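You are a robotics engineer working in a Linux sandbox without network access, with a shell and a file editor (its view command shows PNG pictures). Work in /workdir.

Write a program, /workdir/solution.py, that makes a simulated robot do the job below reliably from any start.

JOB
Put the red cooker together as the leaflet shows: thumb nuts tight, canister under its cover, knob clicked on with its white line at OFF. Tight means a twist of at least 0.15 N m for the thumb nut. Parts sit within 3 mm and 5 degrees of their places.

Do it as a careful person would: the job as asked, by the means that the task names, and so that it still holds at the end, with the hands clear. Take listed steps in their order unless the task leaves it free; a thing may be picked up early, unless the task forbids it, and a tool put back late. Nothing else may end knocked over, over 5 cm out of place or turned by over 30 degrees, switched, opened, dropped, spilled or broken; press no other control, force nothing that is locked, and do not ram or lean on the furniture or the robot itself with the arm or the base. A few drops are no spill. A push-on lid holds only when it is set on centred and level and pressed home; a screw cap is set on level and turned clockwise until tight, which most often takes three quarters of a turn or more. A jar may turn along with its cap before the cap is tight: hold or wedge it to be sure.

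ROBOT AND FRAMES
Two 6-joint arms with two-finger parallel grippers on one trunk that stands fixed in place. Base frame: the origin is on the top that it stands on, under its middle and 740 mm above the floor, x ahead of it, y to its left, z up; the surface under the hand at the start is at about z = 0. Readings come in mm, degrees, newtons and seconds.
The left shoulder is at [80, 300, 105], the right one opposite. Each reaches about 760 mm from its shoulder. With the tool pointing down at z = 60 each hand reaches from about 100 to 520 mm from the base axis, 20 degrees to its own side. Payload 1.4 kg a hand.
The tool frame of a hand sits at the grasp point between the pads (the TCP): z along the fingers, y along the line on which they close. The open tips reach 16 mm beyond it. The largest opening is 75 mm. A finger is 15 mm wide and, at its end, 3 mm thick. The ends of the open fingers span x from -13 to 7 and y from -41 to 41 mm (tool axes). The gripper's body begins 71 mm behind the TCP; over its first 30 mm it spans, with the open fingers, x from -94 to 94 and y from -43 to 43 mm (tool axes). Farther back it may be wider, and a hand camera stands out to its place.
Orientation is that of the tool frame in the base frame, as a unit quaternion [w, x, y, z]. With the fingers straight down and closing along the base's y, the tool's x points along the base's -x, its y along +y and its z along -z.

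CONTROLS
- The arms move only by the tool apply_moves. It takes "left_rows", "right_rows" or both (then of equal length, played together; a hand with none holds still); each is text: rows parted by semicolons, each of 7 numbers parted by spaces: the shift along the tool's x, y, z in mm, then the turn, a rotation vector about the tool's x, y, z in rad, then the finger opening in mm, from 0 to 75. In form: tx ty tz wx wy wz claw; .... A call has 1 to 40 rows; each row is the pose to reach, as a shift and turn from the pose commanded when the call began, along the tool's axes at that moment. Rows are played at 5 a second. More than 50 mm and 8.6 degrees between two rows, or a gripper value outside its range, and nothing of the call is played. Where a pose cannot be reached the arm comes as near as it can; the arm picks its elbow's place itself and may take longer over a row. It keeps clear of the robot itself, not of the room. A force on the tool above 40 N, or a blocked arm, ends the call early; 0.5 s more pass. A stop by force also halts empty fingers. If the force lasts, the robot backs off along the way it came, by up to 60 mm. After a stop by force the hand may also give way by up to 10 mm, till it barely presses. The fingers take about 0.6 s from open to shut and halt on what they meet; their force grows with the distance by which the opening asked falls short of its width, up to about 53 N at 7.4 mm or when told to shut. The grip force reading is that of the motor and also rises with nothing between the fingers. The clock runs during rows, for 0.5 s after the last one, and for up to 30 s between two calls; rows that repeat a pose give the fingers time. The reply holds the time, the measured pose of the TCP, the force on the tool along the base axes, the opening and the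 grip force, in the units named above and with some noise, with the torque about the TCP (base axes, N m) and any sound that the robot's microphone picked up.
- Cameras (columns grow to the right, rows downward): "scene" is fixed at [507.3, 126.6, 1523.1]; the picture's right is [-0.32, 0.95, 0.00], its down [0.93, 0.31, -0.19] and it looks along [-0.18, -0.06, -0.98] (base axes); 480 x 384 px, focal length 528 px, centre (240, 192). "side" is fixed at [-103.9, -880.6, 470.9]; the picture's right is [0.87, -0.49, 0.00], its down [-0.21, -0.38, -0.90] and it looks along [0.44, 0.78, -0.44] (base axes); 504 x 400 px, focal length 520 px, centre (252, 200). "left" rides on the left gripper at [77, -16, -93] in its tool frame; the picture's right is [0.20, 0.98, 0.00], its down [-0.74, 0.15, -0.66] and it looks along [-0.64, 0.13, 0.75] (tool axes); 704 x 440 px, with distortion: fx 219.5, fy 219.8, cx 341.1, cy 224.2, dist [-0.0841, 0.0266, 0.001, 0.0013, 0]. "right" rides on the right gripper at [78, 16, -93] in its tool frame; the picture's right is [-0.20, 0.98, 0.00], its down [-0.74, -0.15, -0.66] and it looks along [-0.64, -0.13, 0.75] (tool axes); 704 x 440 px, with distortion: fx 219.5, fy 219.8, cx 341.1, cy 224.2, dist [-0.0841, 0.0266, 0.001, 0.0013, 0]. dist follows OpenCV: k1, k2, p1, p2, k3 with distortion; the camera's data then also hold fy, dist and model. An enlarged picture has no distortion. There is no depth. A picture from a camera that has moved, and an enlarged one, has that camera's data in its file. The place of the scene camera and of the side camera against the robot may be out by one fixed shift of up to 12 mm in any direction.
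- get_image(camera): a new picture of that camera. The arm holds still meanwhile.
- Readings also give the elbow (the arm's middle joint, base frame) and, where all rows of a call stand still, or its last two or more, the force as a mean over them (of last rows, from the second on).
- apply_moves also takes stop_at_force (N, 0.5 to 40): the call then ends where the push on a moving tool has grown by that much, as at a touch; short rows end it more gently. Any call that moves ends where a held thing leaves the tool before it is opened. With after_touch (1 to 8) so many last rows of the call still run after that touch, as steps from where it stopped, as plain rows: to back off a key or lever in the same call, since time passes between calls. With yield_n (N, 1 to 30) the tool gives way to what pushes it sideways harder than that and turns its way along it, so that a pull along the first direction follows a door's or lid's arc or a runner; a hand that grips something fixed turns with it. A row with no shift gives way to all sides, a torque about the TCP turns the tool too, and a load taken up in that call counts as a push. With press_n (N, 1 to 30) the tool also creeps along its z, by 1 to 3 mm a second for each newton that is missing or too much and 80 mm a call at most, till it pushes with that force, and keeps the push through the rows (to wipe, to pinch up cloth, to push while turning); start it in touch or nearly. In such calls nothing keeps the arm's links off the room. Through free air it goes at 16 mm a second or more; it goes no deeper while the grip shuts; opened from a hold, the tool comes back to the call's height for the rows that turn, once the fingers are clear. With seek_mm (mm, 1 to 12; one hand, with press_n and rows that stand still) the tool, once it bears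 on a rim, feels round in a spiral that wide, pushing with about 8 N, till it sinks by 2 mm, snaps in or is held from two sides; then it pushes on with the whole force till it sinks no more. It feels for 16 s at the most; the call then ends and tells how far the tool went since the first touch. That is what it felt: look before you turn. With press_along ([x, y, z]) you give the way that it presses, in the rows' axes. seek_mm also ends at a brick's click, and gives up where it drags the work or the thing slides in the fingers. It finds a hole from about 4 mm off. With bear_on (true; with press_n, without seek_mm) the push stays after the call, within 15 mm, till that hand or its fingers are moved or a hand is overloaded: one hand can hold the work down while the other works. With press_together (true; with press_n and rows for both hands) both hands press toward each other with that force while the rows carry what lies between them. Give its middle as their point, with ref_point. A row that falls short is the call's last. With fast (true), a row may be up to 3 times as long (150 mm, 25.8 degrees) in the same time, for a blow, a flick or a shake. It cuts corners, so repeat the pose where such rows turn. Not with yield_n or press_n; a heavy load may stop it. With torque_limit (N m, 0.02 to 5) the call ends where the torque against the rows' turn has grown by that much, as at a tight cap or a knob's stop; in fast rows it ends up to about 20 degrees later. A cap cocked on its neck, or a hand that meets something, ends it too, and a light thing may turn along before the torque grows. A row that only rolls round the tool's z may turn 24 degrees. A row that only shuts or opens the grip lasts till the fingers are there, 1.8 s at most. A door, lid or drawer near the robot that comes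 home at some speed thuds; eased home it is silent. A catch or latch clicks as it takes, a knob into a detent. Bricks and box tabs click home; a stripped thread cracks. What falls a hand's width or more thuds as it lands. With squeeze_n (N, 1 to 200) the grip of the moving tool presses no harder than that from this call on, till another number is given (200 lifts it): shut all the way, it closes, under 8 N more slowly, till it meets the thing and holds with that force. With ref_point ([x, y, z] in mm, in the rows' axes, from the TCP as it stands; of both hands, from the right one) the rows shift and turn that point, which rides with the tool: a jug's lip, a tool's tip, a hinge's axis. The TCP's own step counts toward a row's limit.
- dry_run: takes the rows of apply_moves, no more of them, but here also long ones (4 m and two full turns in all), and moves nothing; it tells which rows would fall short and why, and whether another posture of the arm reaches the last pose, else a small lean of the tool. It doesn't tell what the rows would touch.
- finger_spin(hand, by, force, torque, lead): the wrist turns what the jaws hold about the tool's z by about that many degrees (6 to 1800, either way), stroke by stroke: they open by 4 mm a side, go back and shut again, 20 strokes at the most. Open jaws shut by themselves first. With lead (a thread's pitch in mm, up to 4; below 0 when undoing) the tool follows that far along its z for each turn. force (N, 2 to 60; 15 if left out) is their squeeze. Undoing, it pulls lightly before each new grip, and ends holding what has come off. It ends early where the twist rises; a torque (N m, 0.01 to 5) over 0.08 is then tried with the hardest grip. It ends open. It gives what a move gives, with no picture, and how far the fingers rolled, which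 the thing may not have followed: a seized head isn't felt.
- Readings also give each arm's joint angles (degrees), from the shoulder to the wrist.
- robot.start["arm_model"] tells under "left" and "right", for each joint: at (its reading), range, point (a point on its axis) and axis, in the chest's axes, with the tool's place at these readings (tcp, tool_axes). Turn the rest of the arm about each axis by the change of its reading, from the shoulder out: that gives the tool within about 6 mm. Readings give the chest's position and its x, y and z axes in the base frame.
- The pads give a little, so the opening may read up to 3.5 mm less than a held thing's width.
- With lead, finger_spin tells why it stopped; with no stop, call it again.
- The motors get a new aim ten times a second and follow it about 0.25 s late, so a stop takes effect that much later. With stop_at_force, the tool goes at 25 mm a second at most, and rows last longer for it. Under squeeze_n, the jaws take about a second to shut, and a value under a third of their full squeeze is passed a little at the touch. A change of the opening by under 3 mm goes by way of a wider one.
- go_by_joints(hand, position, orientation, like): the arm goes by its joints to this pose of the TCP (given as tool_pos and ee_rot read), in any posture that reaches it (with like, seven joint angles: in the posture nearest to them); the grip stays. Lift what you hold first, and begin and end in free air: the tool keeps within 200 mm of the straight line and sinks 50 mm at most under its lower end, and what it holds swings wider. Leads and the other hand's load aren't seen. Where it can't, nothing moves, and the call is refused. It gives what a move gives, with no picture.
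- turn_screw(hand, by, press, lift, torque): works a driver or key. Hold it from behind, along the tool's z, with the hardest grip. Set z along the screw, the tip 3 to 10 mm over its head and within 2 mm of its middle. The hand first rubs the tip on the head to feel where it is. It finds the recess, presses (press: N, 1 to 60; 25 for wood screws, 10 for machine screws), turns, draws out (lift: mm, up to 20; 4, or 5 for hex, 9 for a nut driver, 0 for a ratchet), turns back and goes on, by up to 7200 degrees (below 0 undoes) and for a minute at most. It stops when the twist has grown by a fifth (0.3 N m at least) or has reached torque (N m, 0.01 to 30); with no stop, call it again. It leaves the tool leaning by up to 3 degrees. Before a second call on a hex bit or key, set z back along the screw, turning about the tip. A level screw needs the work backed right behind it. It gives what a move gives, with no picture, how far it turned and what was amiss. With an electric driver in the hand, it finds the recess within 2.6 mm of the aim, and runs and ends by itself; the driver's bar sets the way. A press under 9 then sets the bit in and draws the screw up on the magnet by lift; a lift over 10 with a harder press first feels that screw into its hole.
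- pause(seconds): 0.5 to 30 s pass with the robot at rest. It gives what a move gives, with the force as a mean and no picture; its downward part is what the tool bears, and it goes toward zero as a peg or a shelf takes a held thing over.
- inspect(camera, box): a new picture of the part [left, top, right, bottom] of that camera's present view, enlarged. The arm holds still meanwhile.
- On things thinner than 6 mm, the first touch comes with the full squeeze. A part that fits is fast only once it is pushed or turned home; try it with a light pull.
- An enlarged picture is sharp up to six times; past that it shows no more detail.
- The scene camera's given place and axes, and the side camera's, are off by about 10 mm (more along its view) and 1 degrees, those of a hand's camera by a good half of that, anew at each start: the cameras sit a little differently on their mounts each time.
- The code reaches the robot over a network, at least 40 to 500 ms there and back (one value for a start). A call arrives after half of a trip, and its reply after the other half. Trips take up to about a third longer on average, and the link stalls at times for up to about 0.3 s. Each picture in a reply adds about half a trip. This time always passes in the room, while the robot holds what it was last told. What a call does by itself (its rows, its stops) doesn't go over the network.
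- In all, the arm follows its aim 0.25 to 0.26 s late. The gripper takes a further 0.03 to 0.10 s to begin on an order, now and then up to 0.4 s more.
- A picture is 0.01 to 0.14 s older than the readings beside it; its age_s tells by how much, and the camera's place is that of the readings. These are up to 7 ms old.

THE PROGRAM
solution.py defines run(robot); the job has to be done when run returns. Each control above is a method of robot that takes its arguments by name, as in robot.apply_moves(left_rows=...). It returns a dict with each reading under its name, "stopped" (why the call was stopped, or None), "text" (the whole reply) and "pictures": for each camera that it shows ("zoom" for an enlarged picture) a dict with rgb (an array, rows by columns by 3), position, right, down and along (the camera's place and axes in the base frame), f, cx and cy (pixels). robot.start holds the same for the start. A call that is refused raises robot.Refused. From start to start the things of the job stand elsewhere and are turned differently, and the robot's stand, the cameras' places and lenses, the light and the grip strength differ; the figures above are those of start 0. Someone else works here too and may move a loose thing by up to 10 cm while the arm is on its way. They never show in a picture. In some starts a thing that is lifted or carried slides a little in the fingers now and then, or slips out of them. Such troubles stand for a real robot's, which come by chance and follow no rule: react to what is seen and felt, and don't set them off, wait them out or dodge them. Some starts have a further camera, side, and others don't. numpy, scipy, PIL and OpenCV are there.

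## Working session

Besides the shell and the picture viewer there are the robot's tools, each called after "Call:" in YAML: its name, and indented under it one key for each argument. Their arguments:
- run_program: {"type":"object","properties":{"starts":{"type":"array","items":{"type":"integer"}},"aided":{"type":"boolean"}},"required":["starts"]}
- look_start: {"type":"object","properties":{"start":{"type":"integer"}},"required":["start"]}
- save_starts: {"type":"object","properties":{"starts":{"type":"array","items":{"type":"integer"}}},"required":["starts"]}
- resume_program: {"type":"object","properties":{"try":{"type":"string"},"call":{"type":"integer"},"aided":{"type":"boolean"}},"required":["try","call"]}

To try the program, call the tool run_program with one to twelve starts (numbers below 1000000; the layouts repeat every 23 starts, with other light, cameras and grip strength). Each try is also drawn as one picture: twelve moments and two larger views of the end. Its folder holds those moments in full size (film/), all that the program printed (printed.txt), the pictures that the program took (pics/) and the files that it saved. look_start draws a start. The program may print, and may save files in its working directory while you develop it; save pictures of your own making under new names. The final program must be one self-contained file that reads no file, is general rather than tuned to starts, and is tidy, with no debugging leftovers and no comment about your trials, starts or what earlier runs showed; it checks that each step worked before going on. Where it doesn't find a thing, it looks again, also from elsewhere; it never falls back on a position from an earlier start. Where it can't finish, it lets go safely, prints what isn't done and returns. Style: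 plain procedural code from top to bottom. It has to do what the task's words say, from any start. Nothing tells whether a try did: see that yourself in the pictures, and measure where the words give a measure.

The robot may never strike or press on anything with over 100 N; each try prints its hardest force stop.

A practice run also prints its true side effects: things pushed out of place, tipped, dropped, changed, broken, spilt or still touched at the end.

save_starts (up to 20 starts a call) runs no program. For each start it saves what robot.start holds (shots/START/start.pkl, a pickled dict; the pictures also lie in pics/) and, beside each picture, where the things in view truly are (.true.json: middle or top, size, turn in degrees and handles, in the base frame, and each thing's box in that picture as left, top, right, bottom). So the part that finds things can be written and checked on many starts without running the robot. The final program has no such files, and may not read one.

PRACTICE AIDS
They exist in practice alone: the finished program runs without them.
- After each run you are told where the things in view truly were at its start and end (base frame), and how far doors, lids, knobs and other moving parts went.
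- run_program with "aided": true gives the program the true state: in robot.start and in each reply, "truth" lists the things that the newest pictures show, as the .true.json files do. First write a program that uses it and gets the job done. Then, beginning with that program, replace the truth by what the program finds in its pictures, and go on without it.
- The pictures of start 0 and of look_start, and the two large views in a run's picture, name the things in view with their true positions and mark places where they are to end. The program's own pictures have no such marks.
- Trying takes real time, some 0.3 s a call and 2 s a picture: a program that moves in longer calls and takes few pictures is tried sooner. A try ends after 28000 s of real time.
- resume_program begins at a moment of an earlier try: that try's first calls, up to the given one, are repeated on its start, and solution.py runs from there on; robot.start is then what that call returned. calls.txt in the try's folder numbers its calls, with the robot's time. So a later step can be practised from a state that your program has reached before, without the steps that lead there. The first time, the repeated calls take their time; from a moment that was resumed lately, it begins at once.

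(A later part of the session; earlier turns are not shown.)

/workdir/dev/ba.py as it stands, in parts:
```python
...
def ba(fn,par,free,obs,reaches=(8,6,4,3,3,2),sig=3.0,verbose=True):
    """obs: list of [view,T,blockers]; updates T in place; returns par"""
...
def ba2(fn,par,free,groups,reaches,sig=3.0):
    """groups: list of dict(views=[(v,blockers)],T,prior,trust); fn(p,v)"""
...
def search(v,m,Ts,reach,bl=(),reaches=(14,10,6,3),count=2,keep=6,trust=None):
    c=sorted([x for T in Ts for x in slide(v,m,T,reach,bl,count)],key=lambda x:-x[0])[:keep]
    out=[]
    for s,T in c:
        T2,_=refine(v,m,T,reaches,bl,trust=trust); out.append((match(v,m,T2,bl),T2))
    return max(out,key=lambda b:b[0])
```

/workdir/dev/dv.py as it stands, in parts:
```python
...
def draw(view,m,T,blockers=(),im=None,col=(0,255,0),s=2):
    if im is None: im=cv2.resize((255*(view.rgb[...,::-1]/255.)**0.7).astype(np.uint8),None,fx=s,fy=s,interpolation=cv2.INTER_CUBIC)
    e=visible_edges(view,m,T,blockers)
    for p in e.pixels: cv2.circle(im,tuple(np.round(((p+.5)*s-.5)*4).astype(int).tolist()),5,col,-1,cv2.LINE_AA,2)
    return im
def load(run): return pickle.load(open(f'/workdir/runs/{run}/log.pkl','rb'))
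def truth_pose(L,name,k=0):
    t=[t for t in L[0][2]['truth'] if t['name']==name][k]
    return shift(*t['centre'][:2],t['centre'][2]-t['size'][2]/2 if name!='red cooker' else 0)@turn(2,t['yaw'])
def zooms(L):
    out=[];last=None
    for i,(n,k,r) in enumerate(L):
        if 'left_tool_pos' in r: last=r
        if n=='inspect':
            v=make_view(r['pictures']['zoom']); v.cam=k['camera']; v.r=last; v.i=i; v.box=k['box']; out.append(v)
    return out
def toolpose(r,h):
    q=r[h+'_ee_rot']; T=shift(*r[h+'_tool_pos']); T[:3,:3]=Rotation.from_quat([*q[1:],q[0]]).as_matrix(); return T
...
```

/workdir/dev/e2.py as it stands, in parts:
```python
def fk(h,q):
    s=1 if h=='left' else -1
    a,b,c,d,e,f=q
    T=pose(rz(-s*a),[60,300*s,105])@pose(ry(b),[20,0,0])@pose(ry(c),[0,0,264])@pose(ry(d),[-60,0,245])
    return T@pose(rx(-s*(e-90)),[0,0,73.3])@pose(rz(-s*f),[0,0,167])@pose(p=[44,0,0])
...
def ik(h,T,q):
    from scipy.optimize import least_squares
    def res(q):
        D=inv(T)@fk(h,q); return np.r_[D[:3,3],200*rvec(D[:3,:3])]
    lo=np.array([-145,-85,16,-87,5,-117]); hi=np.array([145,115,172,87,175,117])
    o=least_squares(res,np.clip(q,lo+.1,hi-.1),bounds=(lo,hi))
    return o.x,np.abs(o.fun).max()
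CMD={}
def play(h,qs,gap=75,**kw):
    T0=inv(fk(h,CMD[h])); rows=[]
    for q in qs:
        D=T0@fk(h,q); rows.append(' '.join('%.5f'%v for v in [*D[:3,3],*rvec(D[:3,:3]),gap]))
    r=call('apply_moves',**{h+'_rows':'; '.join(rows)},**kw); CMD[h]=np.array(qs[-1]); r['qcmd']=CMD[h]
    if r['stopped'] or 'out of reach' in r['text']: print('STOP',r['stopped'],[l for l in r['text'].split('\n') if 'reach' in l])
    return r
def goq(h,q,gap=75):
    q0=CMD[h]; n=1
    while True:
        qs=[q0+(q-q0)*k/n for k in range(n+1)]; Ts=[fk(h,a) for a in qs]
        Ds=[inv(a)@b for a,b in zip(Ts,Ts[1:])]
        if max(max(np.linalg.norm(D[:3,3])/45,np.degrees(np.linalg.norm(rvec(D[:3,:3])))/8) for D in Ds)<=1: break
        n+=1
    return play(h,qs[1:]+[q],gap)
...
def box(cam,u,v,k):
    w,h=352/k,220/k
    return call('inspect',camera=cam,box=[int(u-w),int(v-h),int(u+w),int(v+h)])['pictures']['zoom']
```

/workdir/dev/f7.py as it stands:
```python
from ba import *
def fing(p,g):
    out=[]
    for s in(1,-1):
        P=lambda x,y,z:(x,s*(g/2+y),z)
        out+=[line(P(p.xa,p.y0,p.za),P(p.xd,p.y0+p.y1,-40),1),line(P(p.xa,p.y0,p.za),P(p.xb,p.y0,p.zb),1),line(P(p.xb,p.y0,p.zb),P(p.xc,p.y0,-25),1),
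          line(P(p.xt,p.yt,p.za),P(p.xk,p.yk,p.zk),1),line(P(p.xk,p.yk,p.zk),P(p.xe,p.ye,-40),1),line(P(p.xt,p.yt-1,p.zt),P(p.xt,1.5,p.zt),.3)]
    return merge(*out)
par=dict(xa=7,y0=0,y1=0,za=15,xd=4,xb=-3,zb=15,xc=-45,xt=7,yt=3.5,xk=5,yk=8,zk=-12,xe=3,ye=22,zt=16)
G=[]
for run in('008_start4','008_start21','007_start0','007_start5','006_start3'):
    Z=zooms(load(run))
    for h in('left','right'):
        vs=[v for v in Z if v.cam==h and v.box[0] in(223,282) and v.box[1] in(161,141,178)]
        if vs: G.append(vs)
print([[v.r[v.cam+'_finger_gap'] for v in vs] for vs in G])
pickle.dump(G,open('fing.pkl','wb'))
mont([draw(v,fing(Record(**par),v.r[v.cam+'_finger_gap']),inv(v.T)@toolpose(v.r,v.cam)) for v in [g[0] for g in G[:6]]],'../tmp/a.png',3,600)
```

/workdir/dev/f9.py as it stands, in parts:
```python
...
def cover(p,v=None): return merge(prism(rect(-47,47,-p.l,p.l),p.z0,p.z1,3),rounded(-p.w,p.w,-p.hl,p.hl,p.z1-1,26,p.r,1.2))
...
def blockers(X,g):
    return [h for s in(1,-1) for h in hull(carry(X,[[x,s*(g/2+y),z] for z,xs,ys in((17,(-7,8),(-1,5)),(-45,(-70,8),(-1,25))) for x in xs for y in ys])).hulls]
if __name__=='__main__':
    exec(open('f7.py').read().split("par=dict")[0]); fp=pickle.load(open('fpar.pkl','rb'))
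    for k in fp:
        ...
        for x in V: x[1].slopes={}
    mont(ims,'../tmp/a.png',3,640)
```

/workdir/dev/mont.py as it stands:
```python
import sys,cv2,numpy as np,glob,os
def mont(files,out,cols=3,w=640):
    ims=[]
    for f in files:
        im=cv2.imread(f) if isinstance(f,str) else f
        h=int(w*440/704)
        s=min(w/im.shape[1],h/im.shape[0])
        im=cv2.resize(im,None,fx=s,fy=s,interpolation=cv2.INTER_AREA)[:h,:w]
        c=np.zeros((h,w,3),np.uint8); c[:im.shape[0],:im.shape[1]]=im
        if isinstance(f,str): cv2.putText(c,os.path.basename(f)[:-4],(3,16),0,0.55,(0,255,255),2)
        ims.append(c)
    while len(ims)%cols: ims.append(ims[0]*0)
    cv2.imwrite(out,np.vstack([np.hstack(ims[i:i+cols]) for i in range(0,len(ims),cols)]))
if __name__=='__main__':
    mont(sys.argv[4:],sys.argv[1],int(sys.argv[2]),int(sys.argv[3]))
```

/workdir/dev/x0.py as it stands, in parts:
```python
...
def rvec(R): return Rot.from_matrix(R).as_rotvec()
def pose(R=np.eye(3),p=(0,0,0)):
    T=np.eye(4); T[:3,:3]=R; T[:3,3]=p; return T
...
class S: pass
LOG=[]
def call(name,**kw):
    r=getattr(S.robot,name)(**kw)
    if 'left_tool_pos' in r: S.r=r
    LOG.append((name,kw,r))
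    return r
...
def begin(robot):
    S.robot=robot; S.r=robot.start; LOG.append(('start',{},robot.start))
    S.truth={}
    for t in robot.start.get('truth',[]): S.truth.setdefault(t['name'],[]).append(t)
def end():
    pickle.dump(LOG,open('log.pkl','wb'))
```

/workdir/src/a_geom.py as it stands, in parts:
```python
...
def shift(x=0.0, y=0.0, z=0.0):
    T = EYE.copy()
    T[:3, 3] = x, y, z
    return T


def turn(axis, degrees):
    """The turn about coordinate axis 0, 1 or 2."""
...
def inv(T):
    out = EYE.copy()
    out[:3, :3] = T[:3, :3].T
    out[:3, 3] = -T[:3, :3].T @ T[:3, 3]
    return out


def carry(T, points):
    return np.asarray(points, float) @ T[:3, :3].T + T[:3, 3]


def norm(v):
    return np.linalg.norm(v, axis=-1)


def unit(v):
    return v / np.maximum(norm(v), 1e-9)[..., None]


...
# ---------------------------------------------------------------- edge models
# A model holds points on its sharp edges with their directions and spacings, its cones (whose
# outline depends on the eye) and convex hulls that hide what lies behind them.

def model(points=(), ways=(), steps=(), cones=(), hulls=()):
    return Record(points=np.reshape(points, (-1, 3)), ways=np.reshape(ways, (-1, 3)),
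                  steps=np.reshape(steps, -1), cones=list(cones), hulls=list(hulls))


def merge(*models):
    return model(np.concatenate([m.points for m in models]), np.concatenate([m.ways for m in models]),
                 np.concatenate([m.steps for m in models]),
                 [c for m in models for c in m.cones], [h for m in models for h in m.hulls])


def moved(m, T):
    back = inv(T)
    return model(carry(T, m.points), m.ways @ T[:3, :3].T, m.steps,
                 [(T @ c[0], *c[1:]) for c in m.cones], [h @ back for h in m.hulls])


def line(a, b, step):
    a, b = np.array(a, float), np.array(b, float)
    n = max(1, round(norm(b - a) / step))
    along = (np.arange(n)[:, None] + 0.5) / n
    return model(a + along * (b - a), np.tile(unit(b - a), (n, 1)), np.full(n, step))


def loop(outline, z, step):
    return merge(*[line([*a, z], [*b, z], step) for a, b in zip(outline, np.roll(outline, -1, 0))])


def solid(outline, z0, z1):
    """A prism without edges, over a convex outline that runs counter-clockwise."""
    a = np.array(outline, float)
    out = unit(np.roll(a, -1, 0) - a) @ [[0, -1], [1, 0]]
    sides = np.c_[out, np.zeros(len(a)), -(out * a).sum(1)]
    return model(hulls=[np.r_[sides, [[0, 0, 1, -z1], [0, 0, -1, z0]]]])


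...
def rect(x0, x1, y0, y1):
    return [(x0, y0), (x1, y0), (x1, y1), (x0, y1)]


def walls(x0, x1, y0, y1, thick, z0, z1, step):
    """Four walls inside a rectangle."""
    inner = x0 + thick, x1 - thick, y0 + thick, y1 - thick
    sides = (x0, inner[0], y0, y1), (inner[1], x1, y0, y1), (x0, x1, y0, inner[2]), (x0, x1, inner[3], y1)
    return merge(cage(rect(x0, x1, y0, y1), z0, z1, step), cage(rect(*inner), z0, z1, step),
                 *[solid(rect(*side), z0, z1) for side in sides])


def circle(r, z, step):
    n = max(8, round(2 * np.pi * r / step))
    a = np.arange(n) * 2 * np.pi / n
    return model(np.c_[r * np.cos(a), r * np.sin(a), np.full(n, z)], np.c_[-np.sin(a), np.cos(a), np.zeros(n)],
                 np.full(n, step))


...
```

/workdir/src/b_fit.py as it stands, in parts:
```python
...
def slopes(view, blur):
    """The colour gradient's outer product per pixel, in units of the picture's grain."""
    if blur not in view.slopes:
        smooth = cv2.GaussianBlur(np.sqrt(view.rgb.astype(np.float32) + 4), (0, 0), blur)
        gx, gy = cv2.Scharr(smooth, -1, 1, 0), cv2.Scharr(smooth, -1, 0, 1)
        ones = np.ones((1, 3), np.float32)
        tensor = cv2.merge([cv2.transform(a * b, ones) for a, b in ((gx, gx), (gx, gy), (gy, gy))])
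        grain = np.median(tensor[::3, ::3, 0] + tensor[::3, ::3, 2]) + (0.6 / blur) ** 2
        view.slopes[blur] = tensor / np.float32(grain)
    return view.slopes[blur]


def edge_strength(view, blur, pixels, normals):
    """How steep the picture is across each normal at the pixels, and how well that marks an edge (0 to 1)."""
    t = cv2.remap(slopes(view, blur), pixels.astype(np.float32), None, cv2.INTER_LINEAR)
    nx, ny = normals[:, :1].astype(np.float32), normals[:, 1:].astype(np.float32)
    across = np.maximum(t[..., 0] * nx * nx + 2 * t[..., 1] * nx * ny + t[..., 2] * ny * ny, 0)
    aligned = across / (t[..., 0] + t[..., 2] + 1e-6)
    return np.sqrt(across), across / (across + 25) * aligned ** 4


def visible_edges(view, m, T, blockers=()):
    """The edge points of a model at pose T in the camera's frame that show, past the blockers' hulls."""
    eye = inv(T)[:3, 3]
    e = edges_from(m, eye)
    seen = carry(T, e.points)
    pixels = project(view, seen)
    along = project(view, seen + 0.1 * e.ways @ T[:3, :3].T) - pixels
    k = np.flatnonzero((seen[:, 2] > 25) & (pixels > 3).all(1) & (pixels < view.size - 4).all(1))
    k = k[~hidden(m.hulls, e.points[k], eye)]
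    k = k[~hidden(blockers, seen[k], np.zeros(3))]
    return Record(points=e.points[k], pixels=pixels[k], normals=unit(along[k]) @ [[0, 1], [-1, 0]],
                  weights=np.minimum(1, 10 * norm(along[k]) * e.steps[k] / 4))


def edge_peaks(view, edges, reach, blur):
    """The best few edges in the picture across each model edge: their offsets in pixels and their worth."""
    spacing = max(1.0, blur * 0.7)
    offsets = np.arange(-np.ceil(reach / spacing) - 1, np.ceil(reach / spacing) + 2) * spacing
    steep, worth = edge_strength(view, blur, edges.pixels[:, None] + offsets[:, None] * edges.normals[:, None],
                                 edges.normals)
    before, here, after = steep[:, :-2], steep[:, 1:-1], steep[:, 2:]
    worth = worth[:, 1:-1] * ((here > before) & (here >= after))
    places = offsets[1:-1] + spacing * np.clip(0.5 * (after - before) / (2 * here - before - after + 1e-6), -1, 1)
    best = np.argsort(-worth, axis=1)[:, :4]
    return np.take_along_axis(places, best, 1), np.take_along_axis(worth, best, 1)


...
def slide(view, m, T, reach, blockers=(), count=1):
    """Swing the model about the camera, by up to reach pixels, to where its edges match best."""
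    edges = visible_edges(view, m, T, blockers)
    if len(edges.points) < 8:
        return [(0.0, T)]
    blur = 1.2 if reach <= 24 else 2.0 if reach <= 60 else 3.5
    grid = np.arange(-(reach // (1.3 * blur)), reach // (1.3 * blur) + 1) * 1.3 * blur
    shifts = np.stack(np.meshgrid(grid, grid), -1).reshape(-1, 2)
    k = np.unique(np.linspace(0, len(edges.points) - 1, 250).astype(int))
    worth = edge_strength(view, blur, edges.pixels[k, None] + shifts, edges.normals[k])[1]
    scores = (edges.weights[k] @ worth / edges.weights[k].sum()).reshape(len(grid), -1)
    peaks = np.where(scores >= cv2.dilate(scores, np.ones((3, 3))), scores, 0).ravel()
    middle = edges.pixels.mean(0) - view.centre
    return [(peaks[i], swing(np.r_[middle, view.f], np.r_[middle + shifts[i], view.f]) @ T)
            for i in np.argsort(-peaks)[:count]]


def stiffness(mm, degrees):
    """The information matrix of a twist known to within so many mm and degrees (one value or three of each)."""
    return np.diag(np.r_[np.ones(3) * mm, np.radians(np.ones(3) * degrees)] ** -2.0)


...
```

View /workdir/tmp/a.png

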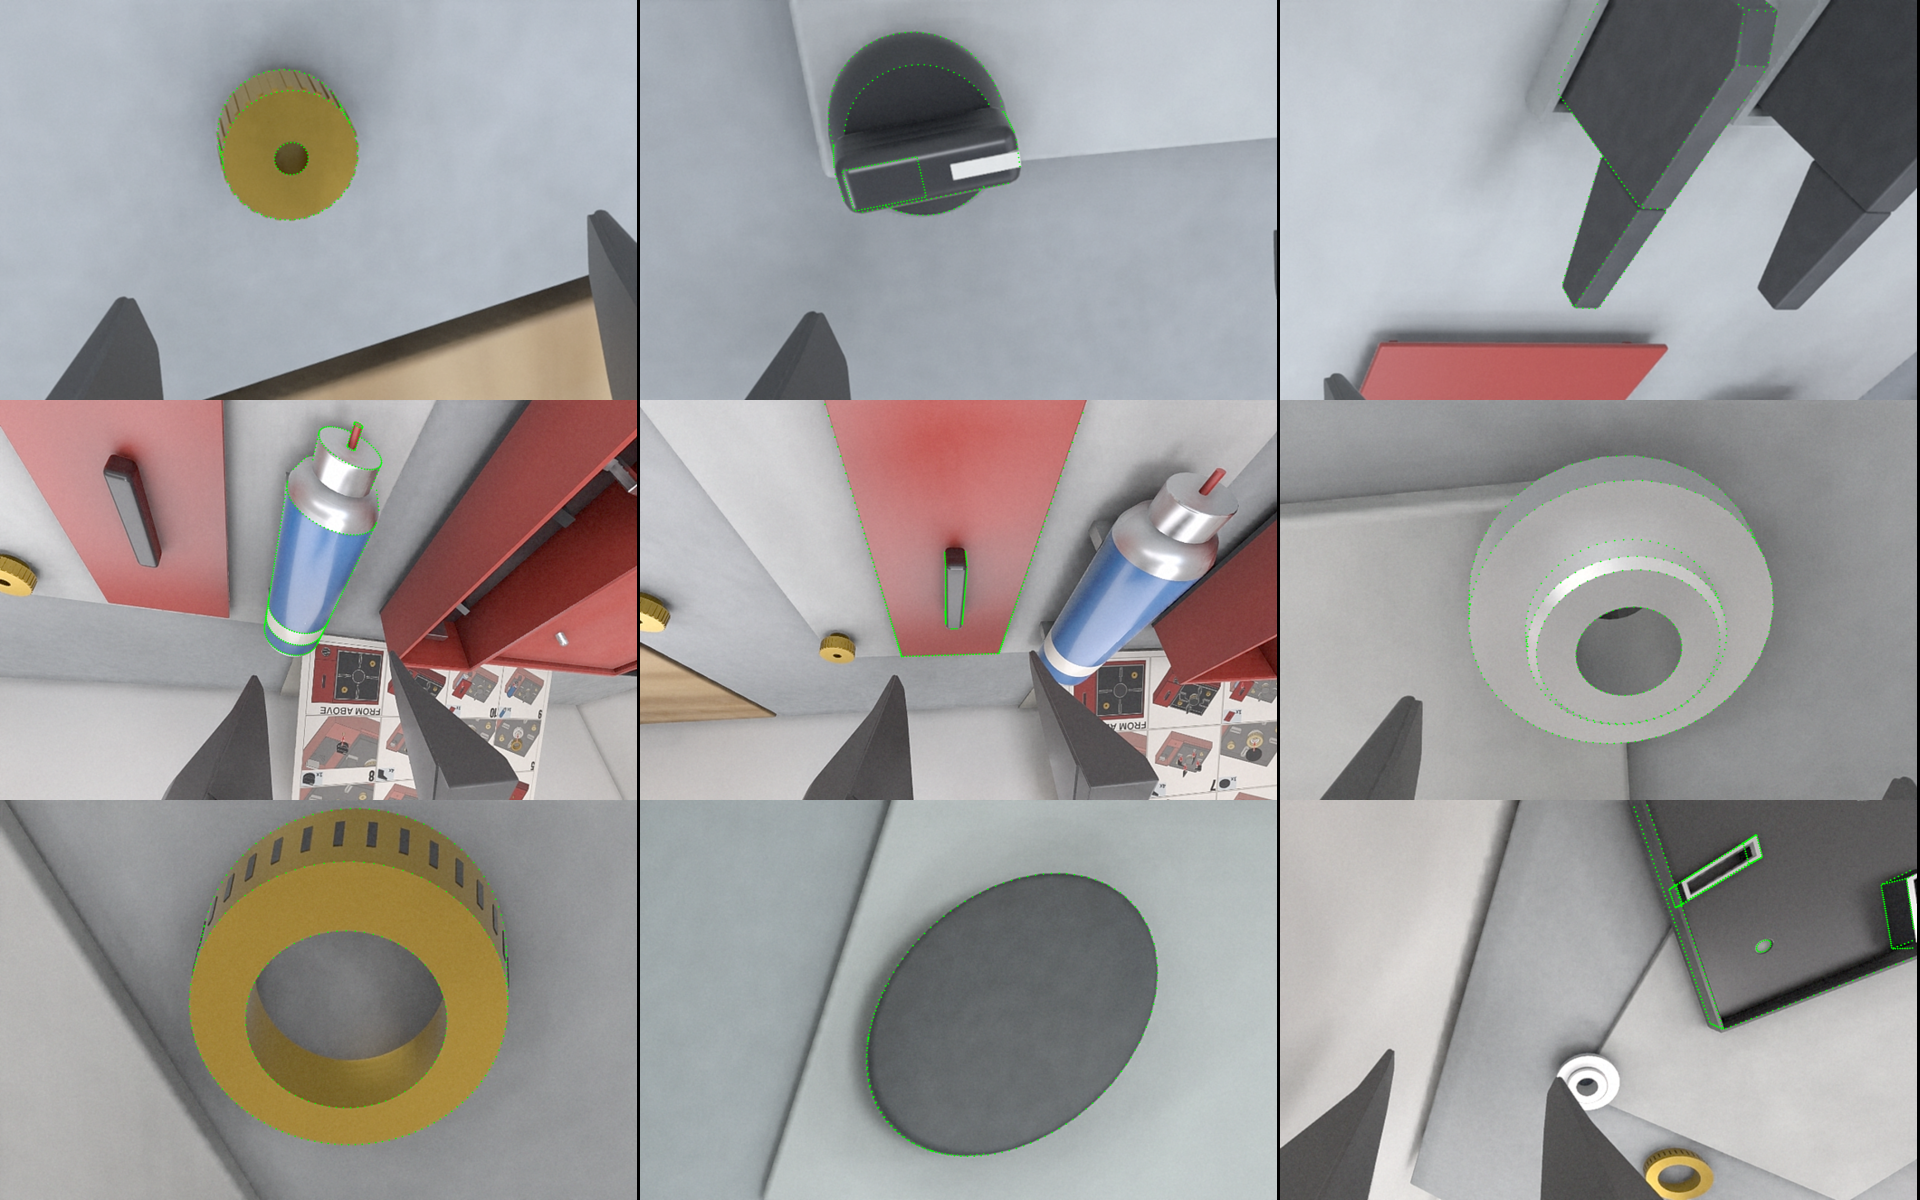

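```bash
cd /workdir
cd dev && cat > e5.py <<'EOF'
def run(robot):
    begin(robot); h='left'
    try:
        q=np.array([30,25,72,68,90,10.]); T=fk(h,q); x=Rot.from_matrix(T[:3,:3]).as_quat()
        r=call('go_by_joints',hand=h,position=T[:3,3].tolist(),orientation=[x[3],*x[:3]]); CMD[h]=q; r['qcmd']=q; print(r['text'][:100], r['stopped'])
        for j in (0,1,2,3,4):
            d=np.eye(6)[j]*(0.04 if j<3 else 0.1)
            for k in [1]*16+[-1]*20: play(h,[CMD[h]+d*k])['tag']=j
        for k in [1]*20+[-1]*20:
            q,e=ik(h,pose(p=[0,0,-k])@fk(h,CMD[h]),CMD[h]); play(h,[q])['tag']=9
        for k in range(6): call('pause',seconds=1)['tag']=10
    finally:
        end()
EOF
cat x0.py e2.py e5.py > ../solution.py
```

```text
(no output)
```

Call:
run_program:
  starts: [0]
  aided: true

```text
start 0: the program ran to its end; ended at 218 s after 227 calls; force stops 0; side effects: none; picture: runs/009_start0/film.png
truly, at the start (base frame, mm): red cooker middle [385.0, 38.0, 42.0], turned -92.0 degrees; drip pan middle [420.0, 350.0, 19.0], turned -87.0 degrees; burner base middle [298.0, 531.0, 13.0], turned -132.0 degrees; flame ring middle [177.0, 445.0, 12.0], turned 180.0 degrees; burner cap middle [154.0, 210.0, 8.0], turned 160.0 degrees; pot prong middle [272.0, -187.0, 34.0], turned 180.0 degrees; pot prong middle [272.0, -234.0, 34.0], turned 180.0 degrees; pot prong middle [272.0, -281.0, 34.0], turned 180.0 degrees; pot prong middle [272.0, -328.0, 34.0], turned 180.0 degrees; blue gas canister middle [440.0, -199.0, 37.0], turned -90.0 degrees; canister cover middle [440.0, -302.0, 21.0], turned -90.0 degrees; thumb nut middle [231.0, -501.0, 9.0], turned 105.0 degrees; thumb nut middle [349.0, -496.0, 9.0], turned -52.0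 degrees; control knob middle [209.0, -395.0, 21.0], turned 8.0 degrees; slotted draining board middle [375.0, -287.0, 13.0], turned -90.0 degrees; grey draining board middle [368.0, 349.0, 4.0], turned -89.0 degrees
truly, at the end (base frame, mm): red cooker middle [385.0, 38.0, 42.0], turned -92.0 degrees; drip pan middle [420.0, 350.0, 19.0], turned -87.0 degrees; burner base middle [298.0, 531.0, 13.0], turned -132.0 degrees; flame ring middle [177.0, 445.0, 12.0], turned 180.0 degrees; burner cap middle [154.0, 210.0, 8.0], turned 160.0 degrees; pot prong middle [272.0, -187.0, 34.0], turned 180.0 degrees; pot prong middle [272.0, -234.0, 34.0], turned 180.0 degrees; pot prong middle [272.0, -281.0, 34.0], turned 180.0 degrees; pot prong middle [272.0, -328.0, 34.0], turned 180.0 degrees; blue gas canister middle [440.0, -199.0, 37.0], turned -90.0 degrees; canister cover middle [440.0, -302.0, 21.0], turned -90.0 degrees; thumb nut middle [231.0, -501.0, 9.0], turned 105.0 degrees; thumb nut middle [349.0, -496.0, 9.0], turned -52.0 degrees; control knob middle [209.0, -395.0, 21.0], turned 8.0 degrees; slotted draining board middle [375.0, -287.0, 13.0], turned -90.0 degrees; cooker leaflet middle [650.0, 33.0, 133.0], turned -90.0 degrees
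time_s: 1.2
left_tool_pos: [400.4, 94.0, 130.9]
left_ee_rot: [0.113, 0.181, 0.976, -0.045]
left_forc None
```

```bash
cd /workdir/dev && cat > k3.py <<'EOF'
from x0 import *
exec(open('e2.py').read())
np.set_printoptions(precision=1,suppress=True,linewidth=250)
L=pickle.load(open('../runs/009_start0/log.pkl','rb'))
print(L[1][2]['left_joint angles'])
for j in (0,1,2,3,4,9,10):
    R=[r for n,k,r in L if r.get('tag')==j]
    P=np.array([r['left_tool_pos'] for r in R])
    if j==10: print(P.T); break
    C=np.array([fk('left',r['qcmd'])[:3,3] for r in R]); u=(C[10]-C[0]); u/=np.linalg.norm(u)
    print('joint',j,'step %.2f'%np.linalg.norm(C[1]-C[0])); print(' '.join('%.1f'%x for x in (P-P[0])@u))
    if j==9: print(' '.join('%.1f'%x for x in (P-P[0])@[.866,-.5,0])); print(' '.join('%.1f'%x for x in (P-P[0])@[.5,.866,0]))
    else: print('  off-axis max',np.linalg.norm(np.cross(P-P[0],u),axis=1).max().round(1))
EOF
python3 k3.py
```

```text
[29.9, 25.1, 0.0, 71.7, 69.3, 89.5, 9.0]
joint 0 step 0.28
0.0 1.1 1.1 1.1 2.0 1.9 2.0 2.4 2.7 2.6 3.0 3.0 3.0 3.6 3.8 3.8 3.8 3.8 3.8 4.5 3.9 3.4 3.4 2.3 2.4 2.4 2.1 2.1 1.2 0.6 0.6 -0.2 -0.2 -1.0 -1.6 -1.7
  off-axis max 3.1
joint 1 step 0.27
0.0 0.6 0.6 0.6 0.6 1.5 0.8 0.8 0.8 1.1 1.2 2.6 3.0 3.0 3.1 4.6 3.5 3.5 3.1 2.9 2.9 2.3 2.3 1.8 1.6 1.7 1.7 1.7 1.7 1.6 1.5 1.9 1.8 0.7 0.4 0.2
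  off-axis max 2.7
joint 2 step 0.24
0.0 -0.1 -0.0 -0.0 0.0 0.0 0.2 1.5 1.6 1.5 1.2 1.1 1.3 1.4 2.9 2.9 2.9 2.8 2.8 2.7 1.2 1.2 1.1 -0.2 -0.2 -0.3 -0.4 -0.1 -0.1 -0.2 -0.3 -1.6 -1.7 -1.8 -2.9 -2.8
  off-axis max 1.3
joint 3 step 0.43
0.0 0.0 0.4 0.4 1.3 1.4 2.6 2.6 3.1 3.5 3.5 4.0 4.1 5.2 6.1 6.2 6.3 6.1 6.1 6.1 6.1 4.7 4.7 4.6 4.8 4.6 4.5 4.3 3.9 3.4 3.2 2.4 1.8 2.2 1.8 0.7
  off-axis max 1.5
joint 4 step 0.29
0.0 -0.3 0.4 0.7 0.7 0.7 0.9 1.0 1.8 1.6 2.5 2.8 2.9 2.8 2.9 3.6 3.7 3.7 3.1 2.6 2.6 3.5 3.5 3.5 2.3 2.3 2.6 2.5 2.2 1.7 2.0 1.3 1.0 0.9 0.8 0.8
  off-axis max 2.1
joint 9 step 1.00
0.0 0.2 2.2 3.8 5.4 5.8 6.8 8.1 9.2 9.4 11.7 12.5 14.1 14.2 15.1 16.0 18.0 18.6 20.0 20.8 20.6 19.9 18.6 17.7 16.4 14.2 13.3 12.6 11.6 10.2 9.7 6.8 5.9 5.2 3.9 2.8 1.9 1.3 -0.6 -1.0
0.0 0.0 -0.8 -0.7 -0.6 -0.1 -0.2 -0.2 0.1 0.3 -0.6 -0.2 -1.1 -0.6 -0.4 -0.3 -1.3 -1.0 -1.0 -1.3 -0.7 0.2 0.9 1.2 1.6 2.3 2.2 1.6 1.7 1.8 1.0 2.4 2.5 2.1 2.2 1.8 2.2 1.8 2.3 2.0
0.0 0.1 -0.1 0.2 0.2 -0.4 -0.2 -0.2 -0.0 0.1 0.4 0.4 -0.4 0.2 0.2 0.1 0.6 0.6 0.2 0.6 0.4 0.2 0.3 0.7 -0.2 0.3 -0.1 -0.4 -0.1 0.0 -0.3 -0.4 -0.7 -0.7 -0.4 -0.6 -0.6 -0.9 -0.5 -0.6
[[408.  408.1 408.  408.  408.1 408.1]
 [ 91.3  91.3  91.1  91.   91.   91. ]
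 [132.2 132.2 132.5 132.5 132.5 132.5]]
```

```bash
cd /workdir/src && python3 - <<'EOF'
s=open('a_geom.py').read()
a=s.index("# A model holds"); b=s.index("def solid(")
s=s[:a]+'''# A model holds points on its sharp edges with their directions and spacings, its cones (whose
# outline depends on the eye) and convex hulls that hide what lies behind them. An edge is "lit"
# (1 or -1) if its left or right side is known to be the brighter one.

def model(points=(), ways=(), steps=0.0, lit=0.0, cones=(), hulls=()):
    points = np.reshape(points, (-1, 3))
    each = np.ones(len(points))
    return Record(points=points, ways=np.reshape(ways, (-1, 3)), steps=steps * each, lit=lit * each,
                  cones=list(cones), hulls=list(hulls))


def merge(*models):
    arrays = [np.concatenate([getattr(m, key) for m in models]) for key in ('points', 'ways', 'steps', 'lit')]
    return model(*arrays, [c for m in models for c in m.cones], [h for m in models for h in m.hulls])


def moved(m, T):
    back = inv(T)
    return model(carry(T, m.points), m.ways @ T[:3, :3].T, m.steps, m.lit,
                 [(T @ c[0], *c[1:]) for c in m.cones], [h @ back for h in m.hulls])


def line(a, b, step, lit=0):
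    a, b = np.array(a, float), np.array(b, float)
    n = max(1, round(norm(b - a) / step))
    along = (np.arange(n)[:, None] + 0.5) / n
    return model(a + along * (b - a), np.tile(unit(b - a), (n, 1)), step, lit)


def loop(outline, z, step, lit=0):
    return merge(*[line([*a, z], [*b, z], step, lit) for a, b in zip(outline, np.roll(outline, -1, 0))])


'''+s[b:]
s=s.replace('''np.c_[-np.sin(a), np.cos(a), np.zeros(n)],
                 np.full(n, step))''','''np.c_[-np.sin(a), np.cos(a), np.zeros(n)], step)''')
open('a_geom.py','w').write(s)
s=open('b_fit.py').read()
s=s.replace('''"""The colour gradient's outer product per pixel, in units of the picture's grain."""''','''"""Per pixel: the colour gradient's outer product in units of the grain, and the brightness gradient."""''')
s=s.replace("view.slopes[blur] = tensor / np.float32(grain)","view.slopes[blur] = tensor / np.float32(grain), cv2.merge([cv2.transform(g, ones) for g in (gx, gy)])")
a=s.index("def edge_strength"); b=s.index("def visible_edges")
s=s[:a]+'''def edge_strength(view, blur, pixels, normals, lit):
    """How steep the picture is across each normal at the pixels, and how well that marks an edge (0 to 1)."""
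    t, g = [cv2.remap(layer, pixels.astype(np.float32), None, cv2.INTER_LINEAR) for layer in slopes(view, blur)]
    nx, ny = normals[:, :1].astype(np.float32), normals[:, 1:].astype(np.float32)
    across = np.maximum(t[..., 0] * nx * nx + 2 * t[..., 1] * nx * ny + t[..., 2] * ny * ny, 0)
    aligned = np.square(np.square(across / (t[..., 0] + t[..., 2] + 1e-6)))
    right_way = lit[:, None] * (g[..., 0] * nx + g[..., 1] * ny) <= 0
    return np.sqrt(across), across / (across + 25) * aligned * right_way


'''+s[b:]
s=s.replace("weights=np.minimum(1, 10 * norm(along[k]) * e.steps[k] / 4))","weights=np.minimum(1, 10 * norm(along[k]) * e.steps[k] / 4), lit=e.lit[k])")
s=s.replace("                                 edges.normals)\n","                                 edges.normals, edges.lit)\n")
s=s.replace("edges.normals[k])[1]","edges.normals[k], edges.lit[k])[1]")
open('b_fit.py','w').write(s)
EOF
cd ../dev; cat > e6.py <<'EOF'
def run(robot):
    begin(robot); h='left'; rng=np.random.default_rng(0)
    try:
        q=np.array([0,0,90,70,90,0.]); T=fk(h,q); x=Rot.from_matrix(T[:3,:3]).as_quat()
        r=call('go_by_joints',hand=h,position=T[:3,3].tolist(),orientation=[x[3],*x[:3]]); CMD[h]=q
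        box(h,341,235,3)
        x,y,z=S.truth['drip pan'][0]['centre']
        n=0
        while n<14:
            qq,e=ik(h,P(h,x+rng.uniform(-70,70),y+rng.uniform(-70,70),rng.uniform(65,130),rng.uniform(0,25),rng.uniform(-110,110)),q)
            if e<1: goq(h,qq); box(h,341,165,1.35 if n%2 else 2.5); n+=1; LOG[-1][2]['what']='drip pan'
        goq(h,q); n=0
        while n<260:
            a=rng.uniform(-1.5,1.5); r=rng.uniform(60,230)
            T=P(h,60+r*np.cos(a),300+r*np.sin(a),rng.uniform(15,220),rng.uniform(-25,30),rng.uniform(-130,130))
            qq,e=ik(h,T,np.r_[-np.degrees(a),-20,130,60,90,0])
            if e>1: continue
            rows=[]
            for qk in [q+(qq-q)*np.array([min(1,2*k),k,k,k,min(1,2*k),min(1,2*k)]) for k in np.linspace(0,1,7)[1:]]:
                D=inv(fk(h,q))@fk(h,qk); rows.append(' '.join('%.5f'%v for v in [*D[:3,3],*rvec(D[:3,:3]),75]))
            call('dry_run',left_rows='; '.join(rows))['q']=qq; n+=1
            if n<4: print(LOG[-1][2]['text'])
    finally:
        end()
EOF
cat x0.py e2.py e6.py > ../solution.py
```

```text
(no output)
```

Call:
run_program:
  starts: [0]
  aided: true

```text
start 0: the program ran to its end; ended at 109 s after 291 calls; force stops 0; side effects: none; picture: runs/010_start0/film.png
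truly, at the start (base frame, mm): red cooker middle [385.0, 38.0, 42.0], turned -92.0 degrees; drip pan middle [420.0, 350.0, 19.0], turned -87.0 degrees; burner base middle [298.0, 531.0, 13.0], turned -132.0 degrees; flame ring middle [177.0, 445.0, 12.0], turned 180.0 degrees; burner cap middle [154.0, 210.0, 8.0], turned 160.0 degrees; pot prong middle [272.0, -187.0, 34.0], turned 180.0 degrees; pot prong middle [272.0, -234.0, 34.0], turned 180.0 degrees; pot prong middle [272.0, -281.0, 34.0], turned 180.0 degrees; pot prong middle [272.0, -328.0, 34.0], turned 180.0 degrees; blue gas canister middle [440.0, -199.0, 37.0], turned -90.0 degrees; canister cover middle [440.0, -302.0, 21.0], turned -90.0 degrees; thumb nut middle [231.0, -501.0, 9.0], turned 105.0 degrees; thumb nut middle [349.0, -496.0, 9.0], turned -52.0 degrees; control knob middle [209.0, -395.0, 21.0], turned 8.0 degrees; slotted draining board middle [375.0, -287.0, 13.0], turned -90.0 degrees; grey draining board middle [368.0, 349.0, 4.0], turned -89.0 degrees
truly, at the end (base frame, mm): red cooker middle [385.0, 38.0, 42.0], turned -92.0 degrees; drip pan middle [420.0, 350.0, 19.0], turned -87.0 degrees; burner base middle [298.0, 531.0, 13.0], turned -132.0 degrees; flame ring middle [177.0, 445.0, 12.0], turned 180.0 degrees; burner cap middle [154.0, 210.0, 8.0], turned 160.0 degrees; pot prong middle [272.0, -187.0, 34.0], turned 180.0 degrees; pot prong middle [272.0, -234.0, 34.0], turned 180.0 degrees; pot prong middle [272.0, -281.0, 34.0], turned 180.0 degrees; pot prong middle [272.0, -328.0, 34.0], turned 180.0 degrees; blue gas canister middle [440.0, -199.0, 37.0], turned -90.0 degrees; canister cover middle [440.0, -302.0, 21.0], turned -90.0 degrees; thumb nut middle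 [231.0, -501.0, 9.0], turned 105.0 degrees; thumb nut middle [349.0, -496.0, 9.0], turned -52.0 degrees; control knob middle [209.0, -395.0, 21.0], turned 8.0 degrees; slotted draining board middle [375.0, -287.0, 13.0], turned -90.0 degrees; grey draining board middle [368.0, 349.0, 4.0], turned -89.0 degrees
every row is in reach
every row is in reach
every row is in reach
```

```bash
cd /workdir/dev && cat > f10.py <<'EOF'
from f9 import *
def pan(p,v=None):
    o=rect(p.x0,p.x1,-p.w,p.w)
    sock=merge(solid(o,p.zf,p.zs),loop(o,p.zs,1.2,1),loop(rect(p.i0,p.i1,-p.iw,p.iw),p.zs,1.2,-1))
    return merge(walls(-p.h,p.h,-p.h,p.h,p.t,p.z0,22,3),solid(rect(-p.h,p.h,-p.h,p.h),0,p.zf),circle(p.rc,p.zf,1.5),*[moved(circle(p.rs,p.zf,1.2),shift(k*p.s,k*p.s)) for k in(1,-1)],*[moved(sock,turn(2,90*k)) for k in range(4)])
par=dict(h=105,z0=0,t=2,zf=2,rc=11.3,rs=4.5,s=62,x0=59,x1=99,w=6.6,i0=61.7,i1=96.3,iw=4,zs=15.5)
exec(open('f7.py').read().split("par=dict")[0]); fp=pickle.load(open('fpar.pkl','rb'))
for k in fp:
    if k[0]=='x': fp[k]+=2.7
L=load('010_start0'); Z=zooms(L); h='left'; v=Z[0]; X=inv(v.T)@toolpose(v.r,h)
s,X=search(v,fing(Record(**fp),75),[shift(z=d)@X for d in range(-18,19,3)],60,trust=stiffness(6,.4))
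for it in range(2):
    groups=[]
    for v in Z[1:]:
        T0=X@inv(toolpose(v.r,h))@truth_pose(L,'drip pan'); bl=blockers(X,75)
        s,T=search(v,pan(Record(**par)),[shift(z=d)@T0@turn(2,a) for d in(-8,0,8) for a in(-3,0,3)],50,bl,trust=stiffness(15,3)); print('%.2f'%s,end=' ')
        groups.append(dict(views=[(v,bl)],T=T,prior=T0,trust=stiffness(15,3),s=s))
    groups=[g for g in groups if g['s']>.4]
    par=ba2(pan,par,[k for k in par if k not in('h',)],groups,(6,4,3,2,2))
mont([draw(g['views'][0][0],pan(Record(**par)),g['T'],g['views'][0][1]) for g in groups[:2]],'../tmp/a.png',2,900)
import collections,re
print(collections.Counter(re.sub(r'[\d.]+','#',r['text'])[:150] for n,k,r in L if n=='dry_run').most_common(5))
EOF
python3 f10.py
```

```text
0.65 0.76 0.69 0.70 0.73 0.77 0.70 0.69 0.75 0.72 0.75 0.75 0.71 0.81 rms 0.38 z0=0.39(0.3), t=1.94, zf=1.18, rc=11.02, rs=3.96, s=62.02, x0=58.50, x1=97.64, w=6.58, i0=60.83, i1=95.34, iw=4.23, zs=16.97
0.72 0.78 0.78 0.73 0.79 0.78 0.77 0.73 0.79 0.75 0.79 0.76 0.76 0.80 rms 0.34 z0=0.25(0.3), t=1.98, zf=1.32, rc=10.98, rs=4.01, s=61.97, x0=58.46, x1=97.59, w=6.57, i0=60.77, i1=95.32, iw=4.22, zs=17.09
[('every row is in reach', 185), ("left hand would fall short: row # (row #: the arm would meet the robot's body; short by # mm and # degrees; no clear posture reaches the last pose fro", 44), ("left hand would fall short: row #, # (row #: the arm would meet the robot's body; short by # mm and # degrees; no clear posture reaches the last pose ", 22), ('left hand would fall short: row #, #, #, # (row #: joint # at its end (# is at the shoulder); short by # mm and # degrees; another posture of the arm ', 4), ('left hand would fall short: row #, #, #, # (row #: joint # at its end (# is at the shoulder); short by # mm and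 # degrees; no clear posture reaches th', 2)]
```

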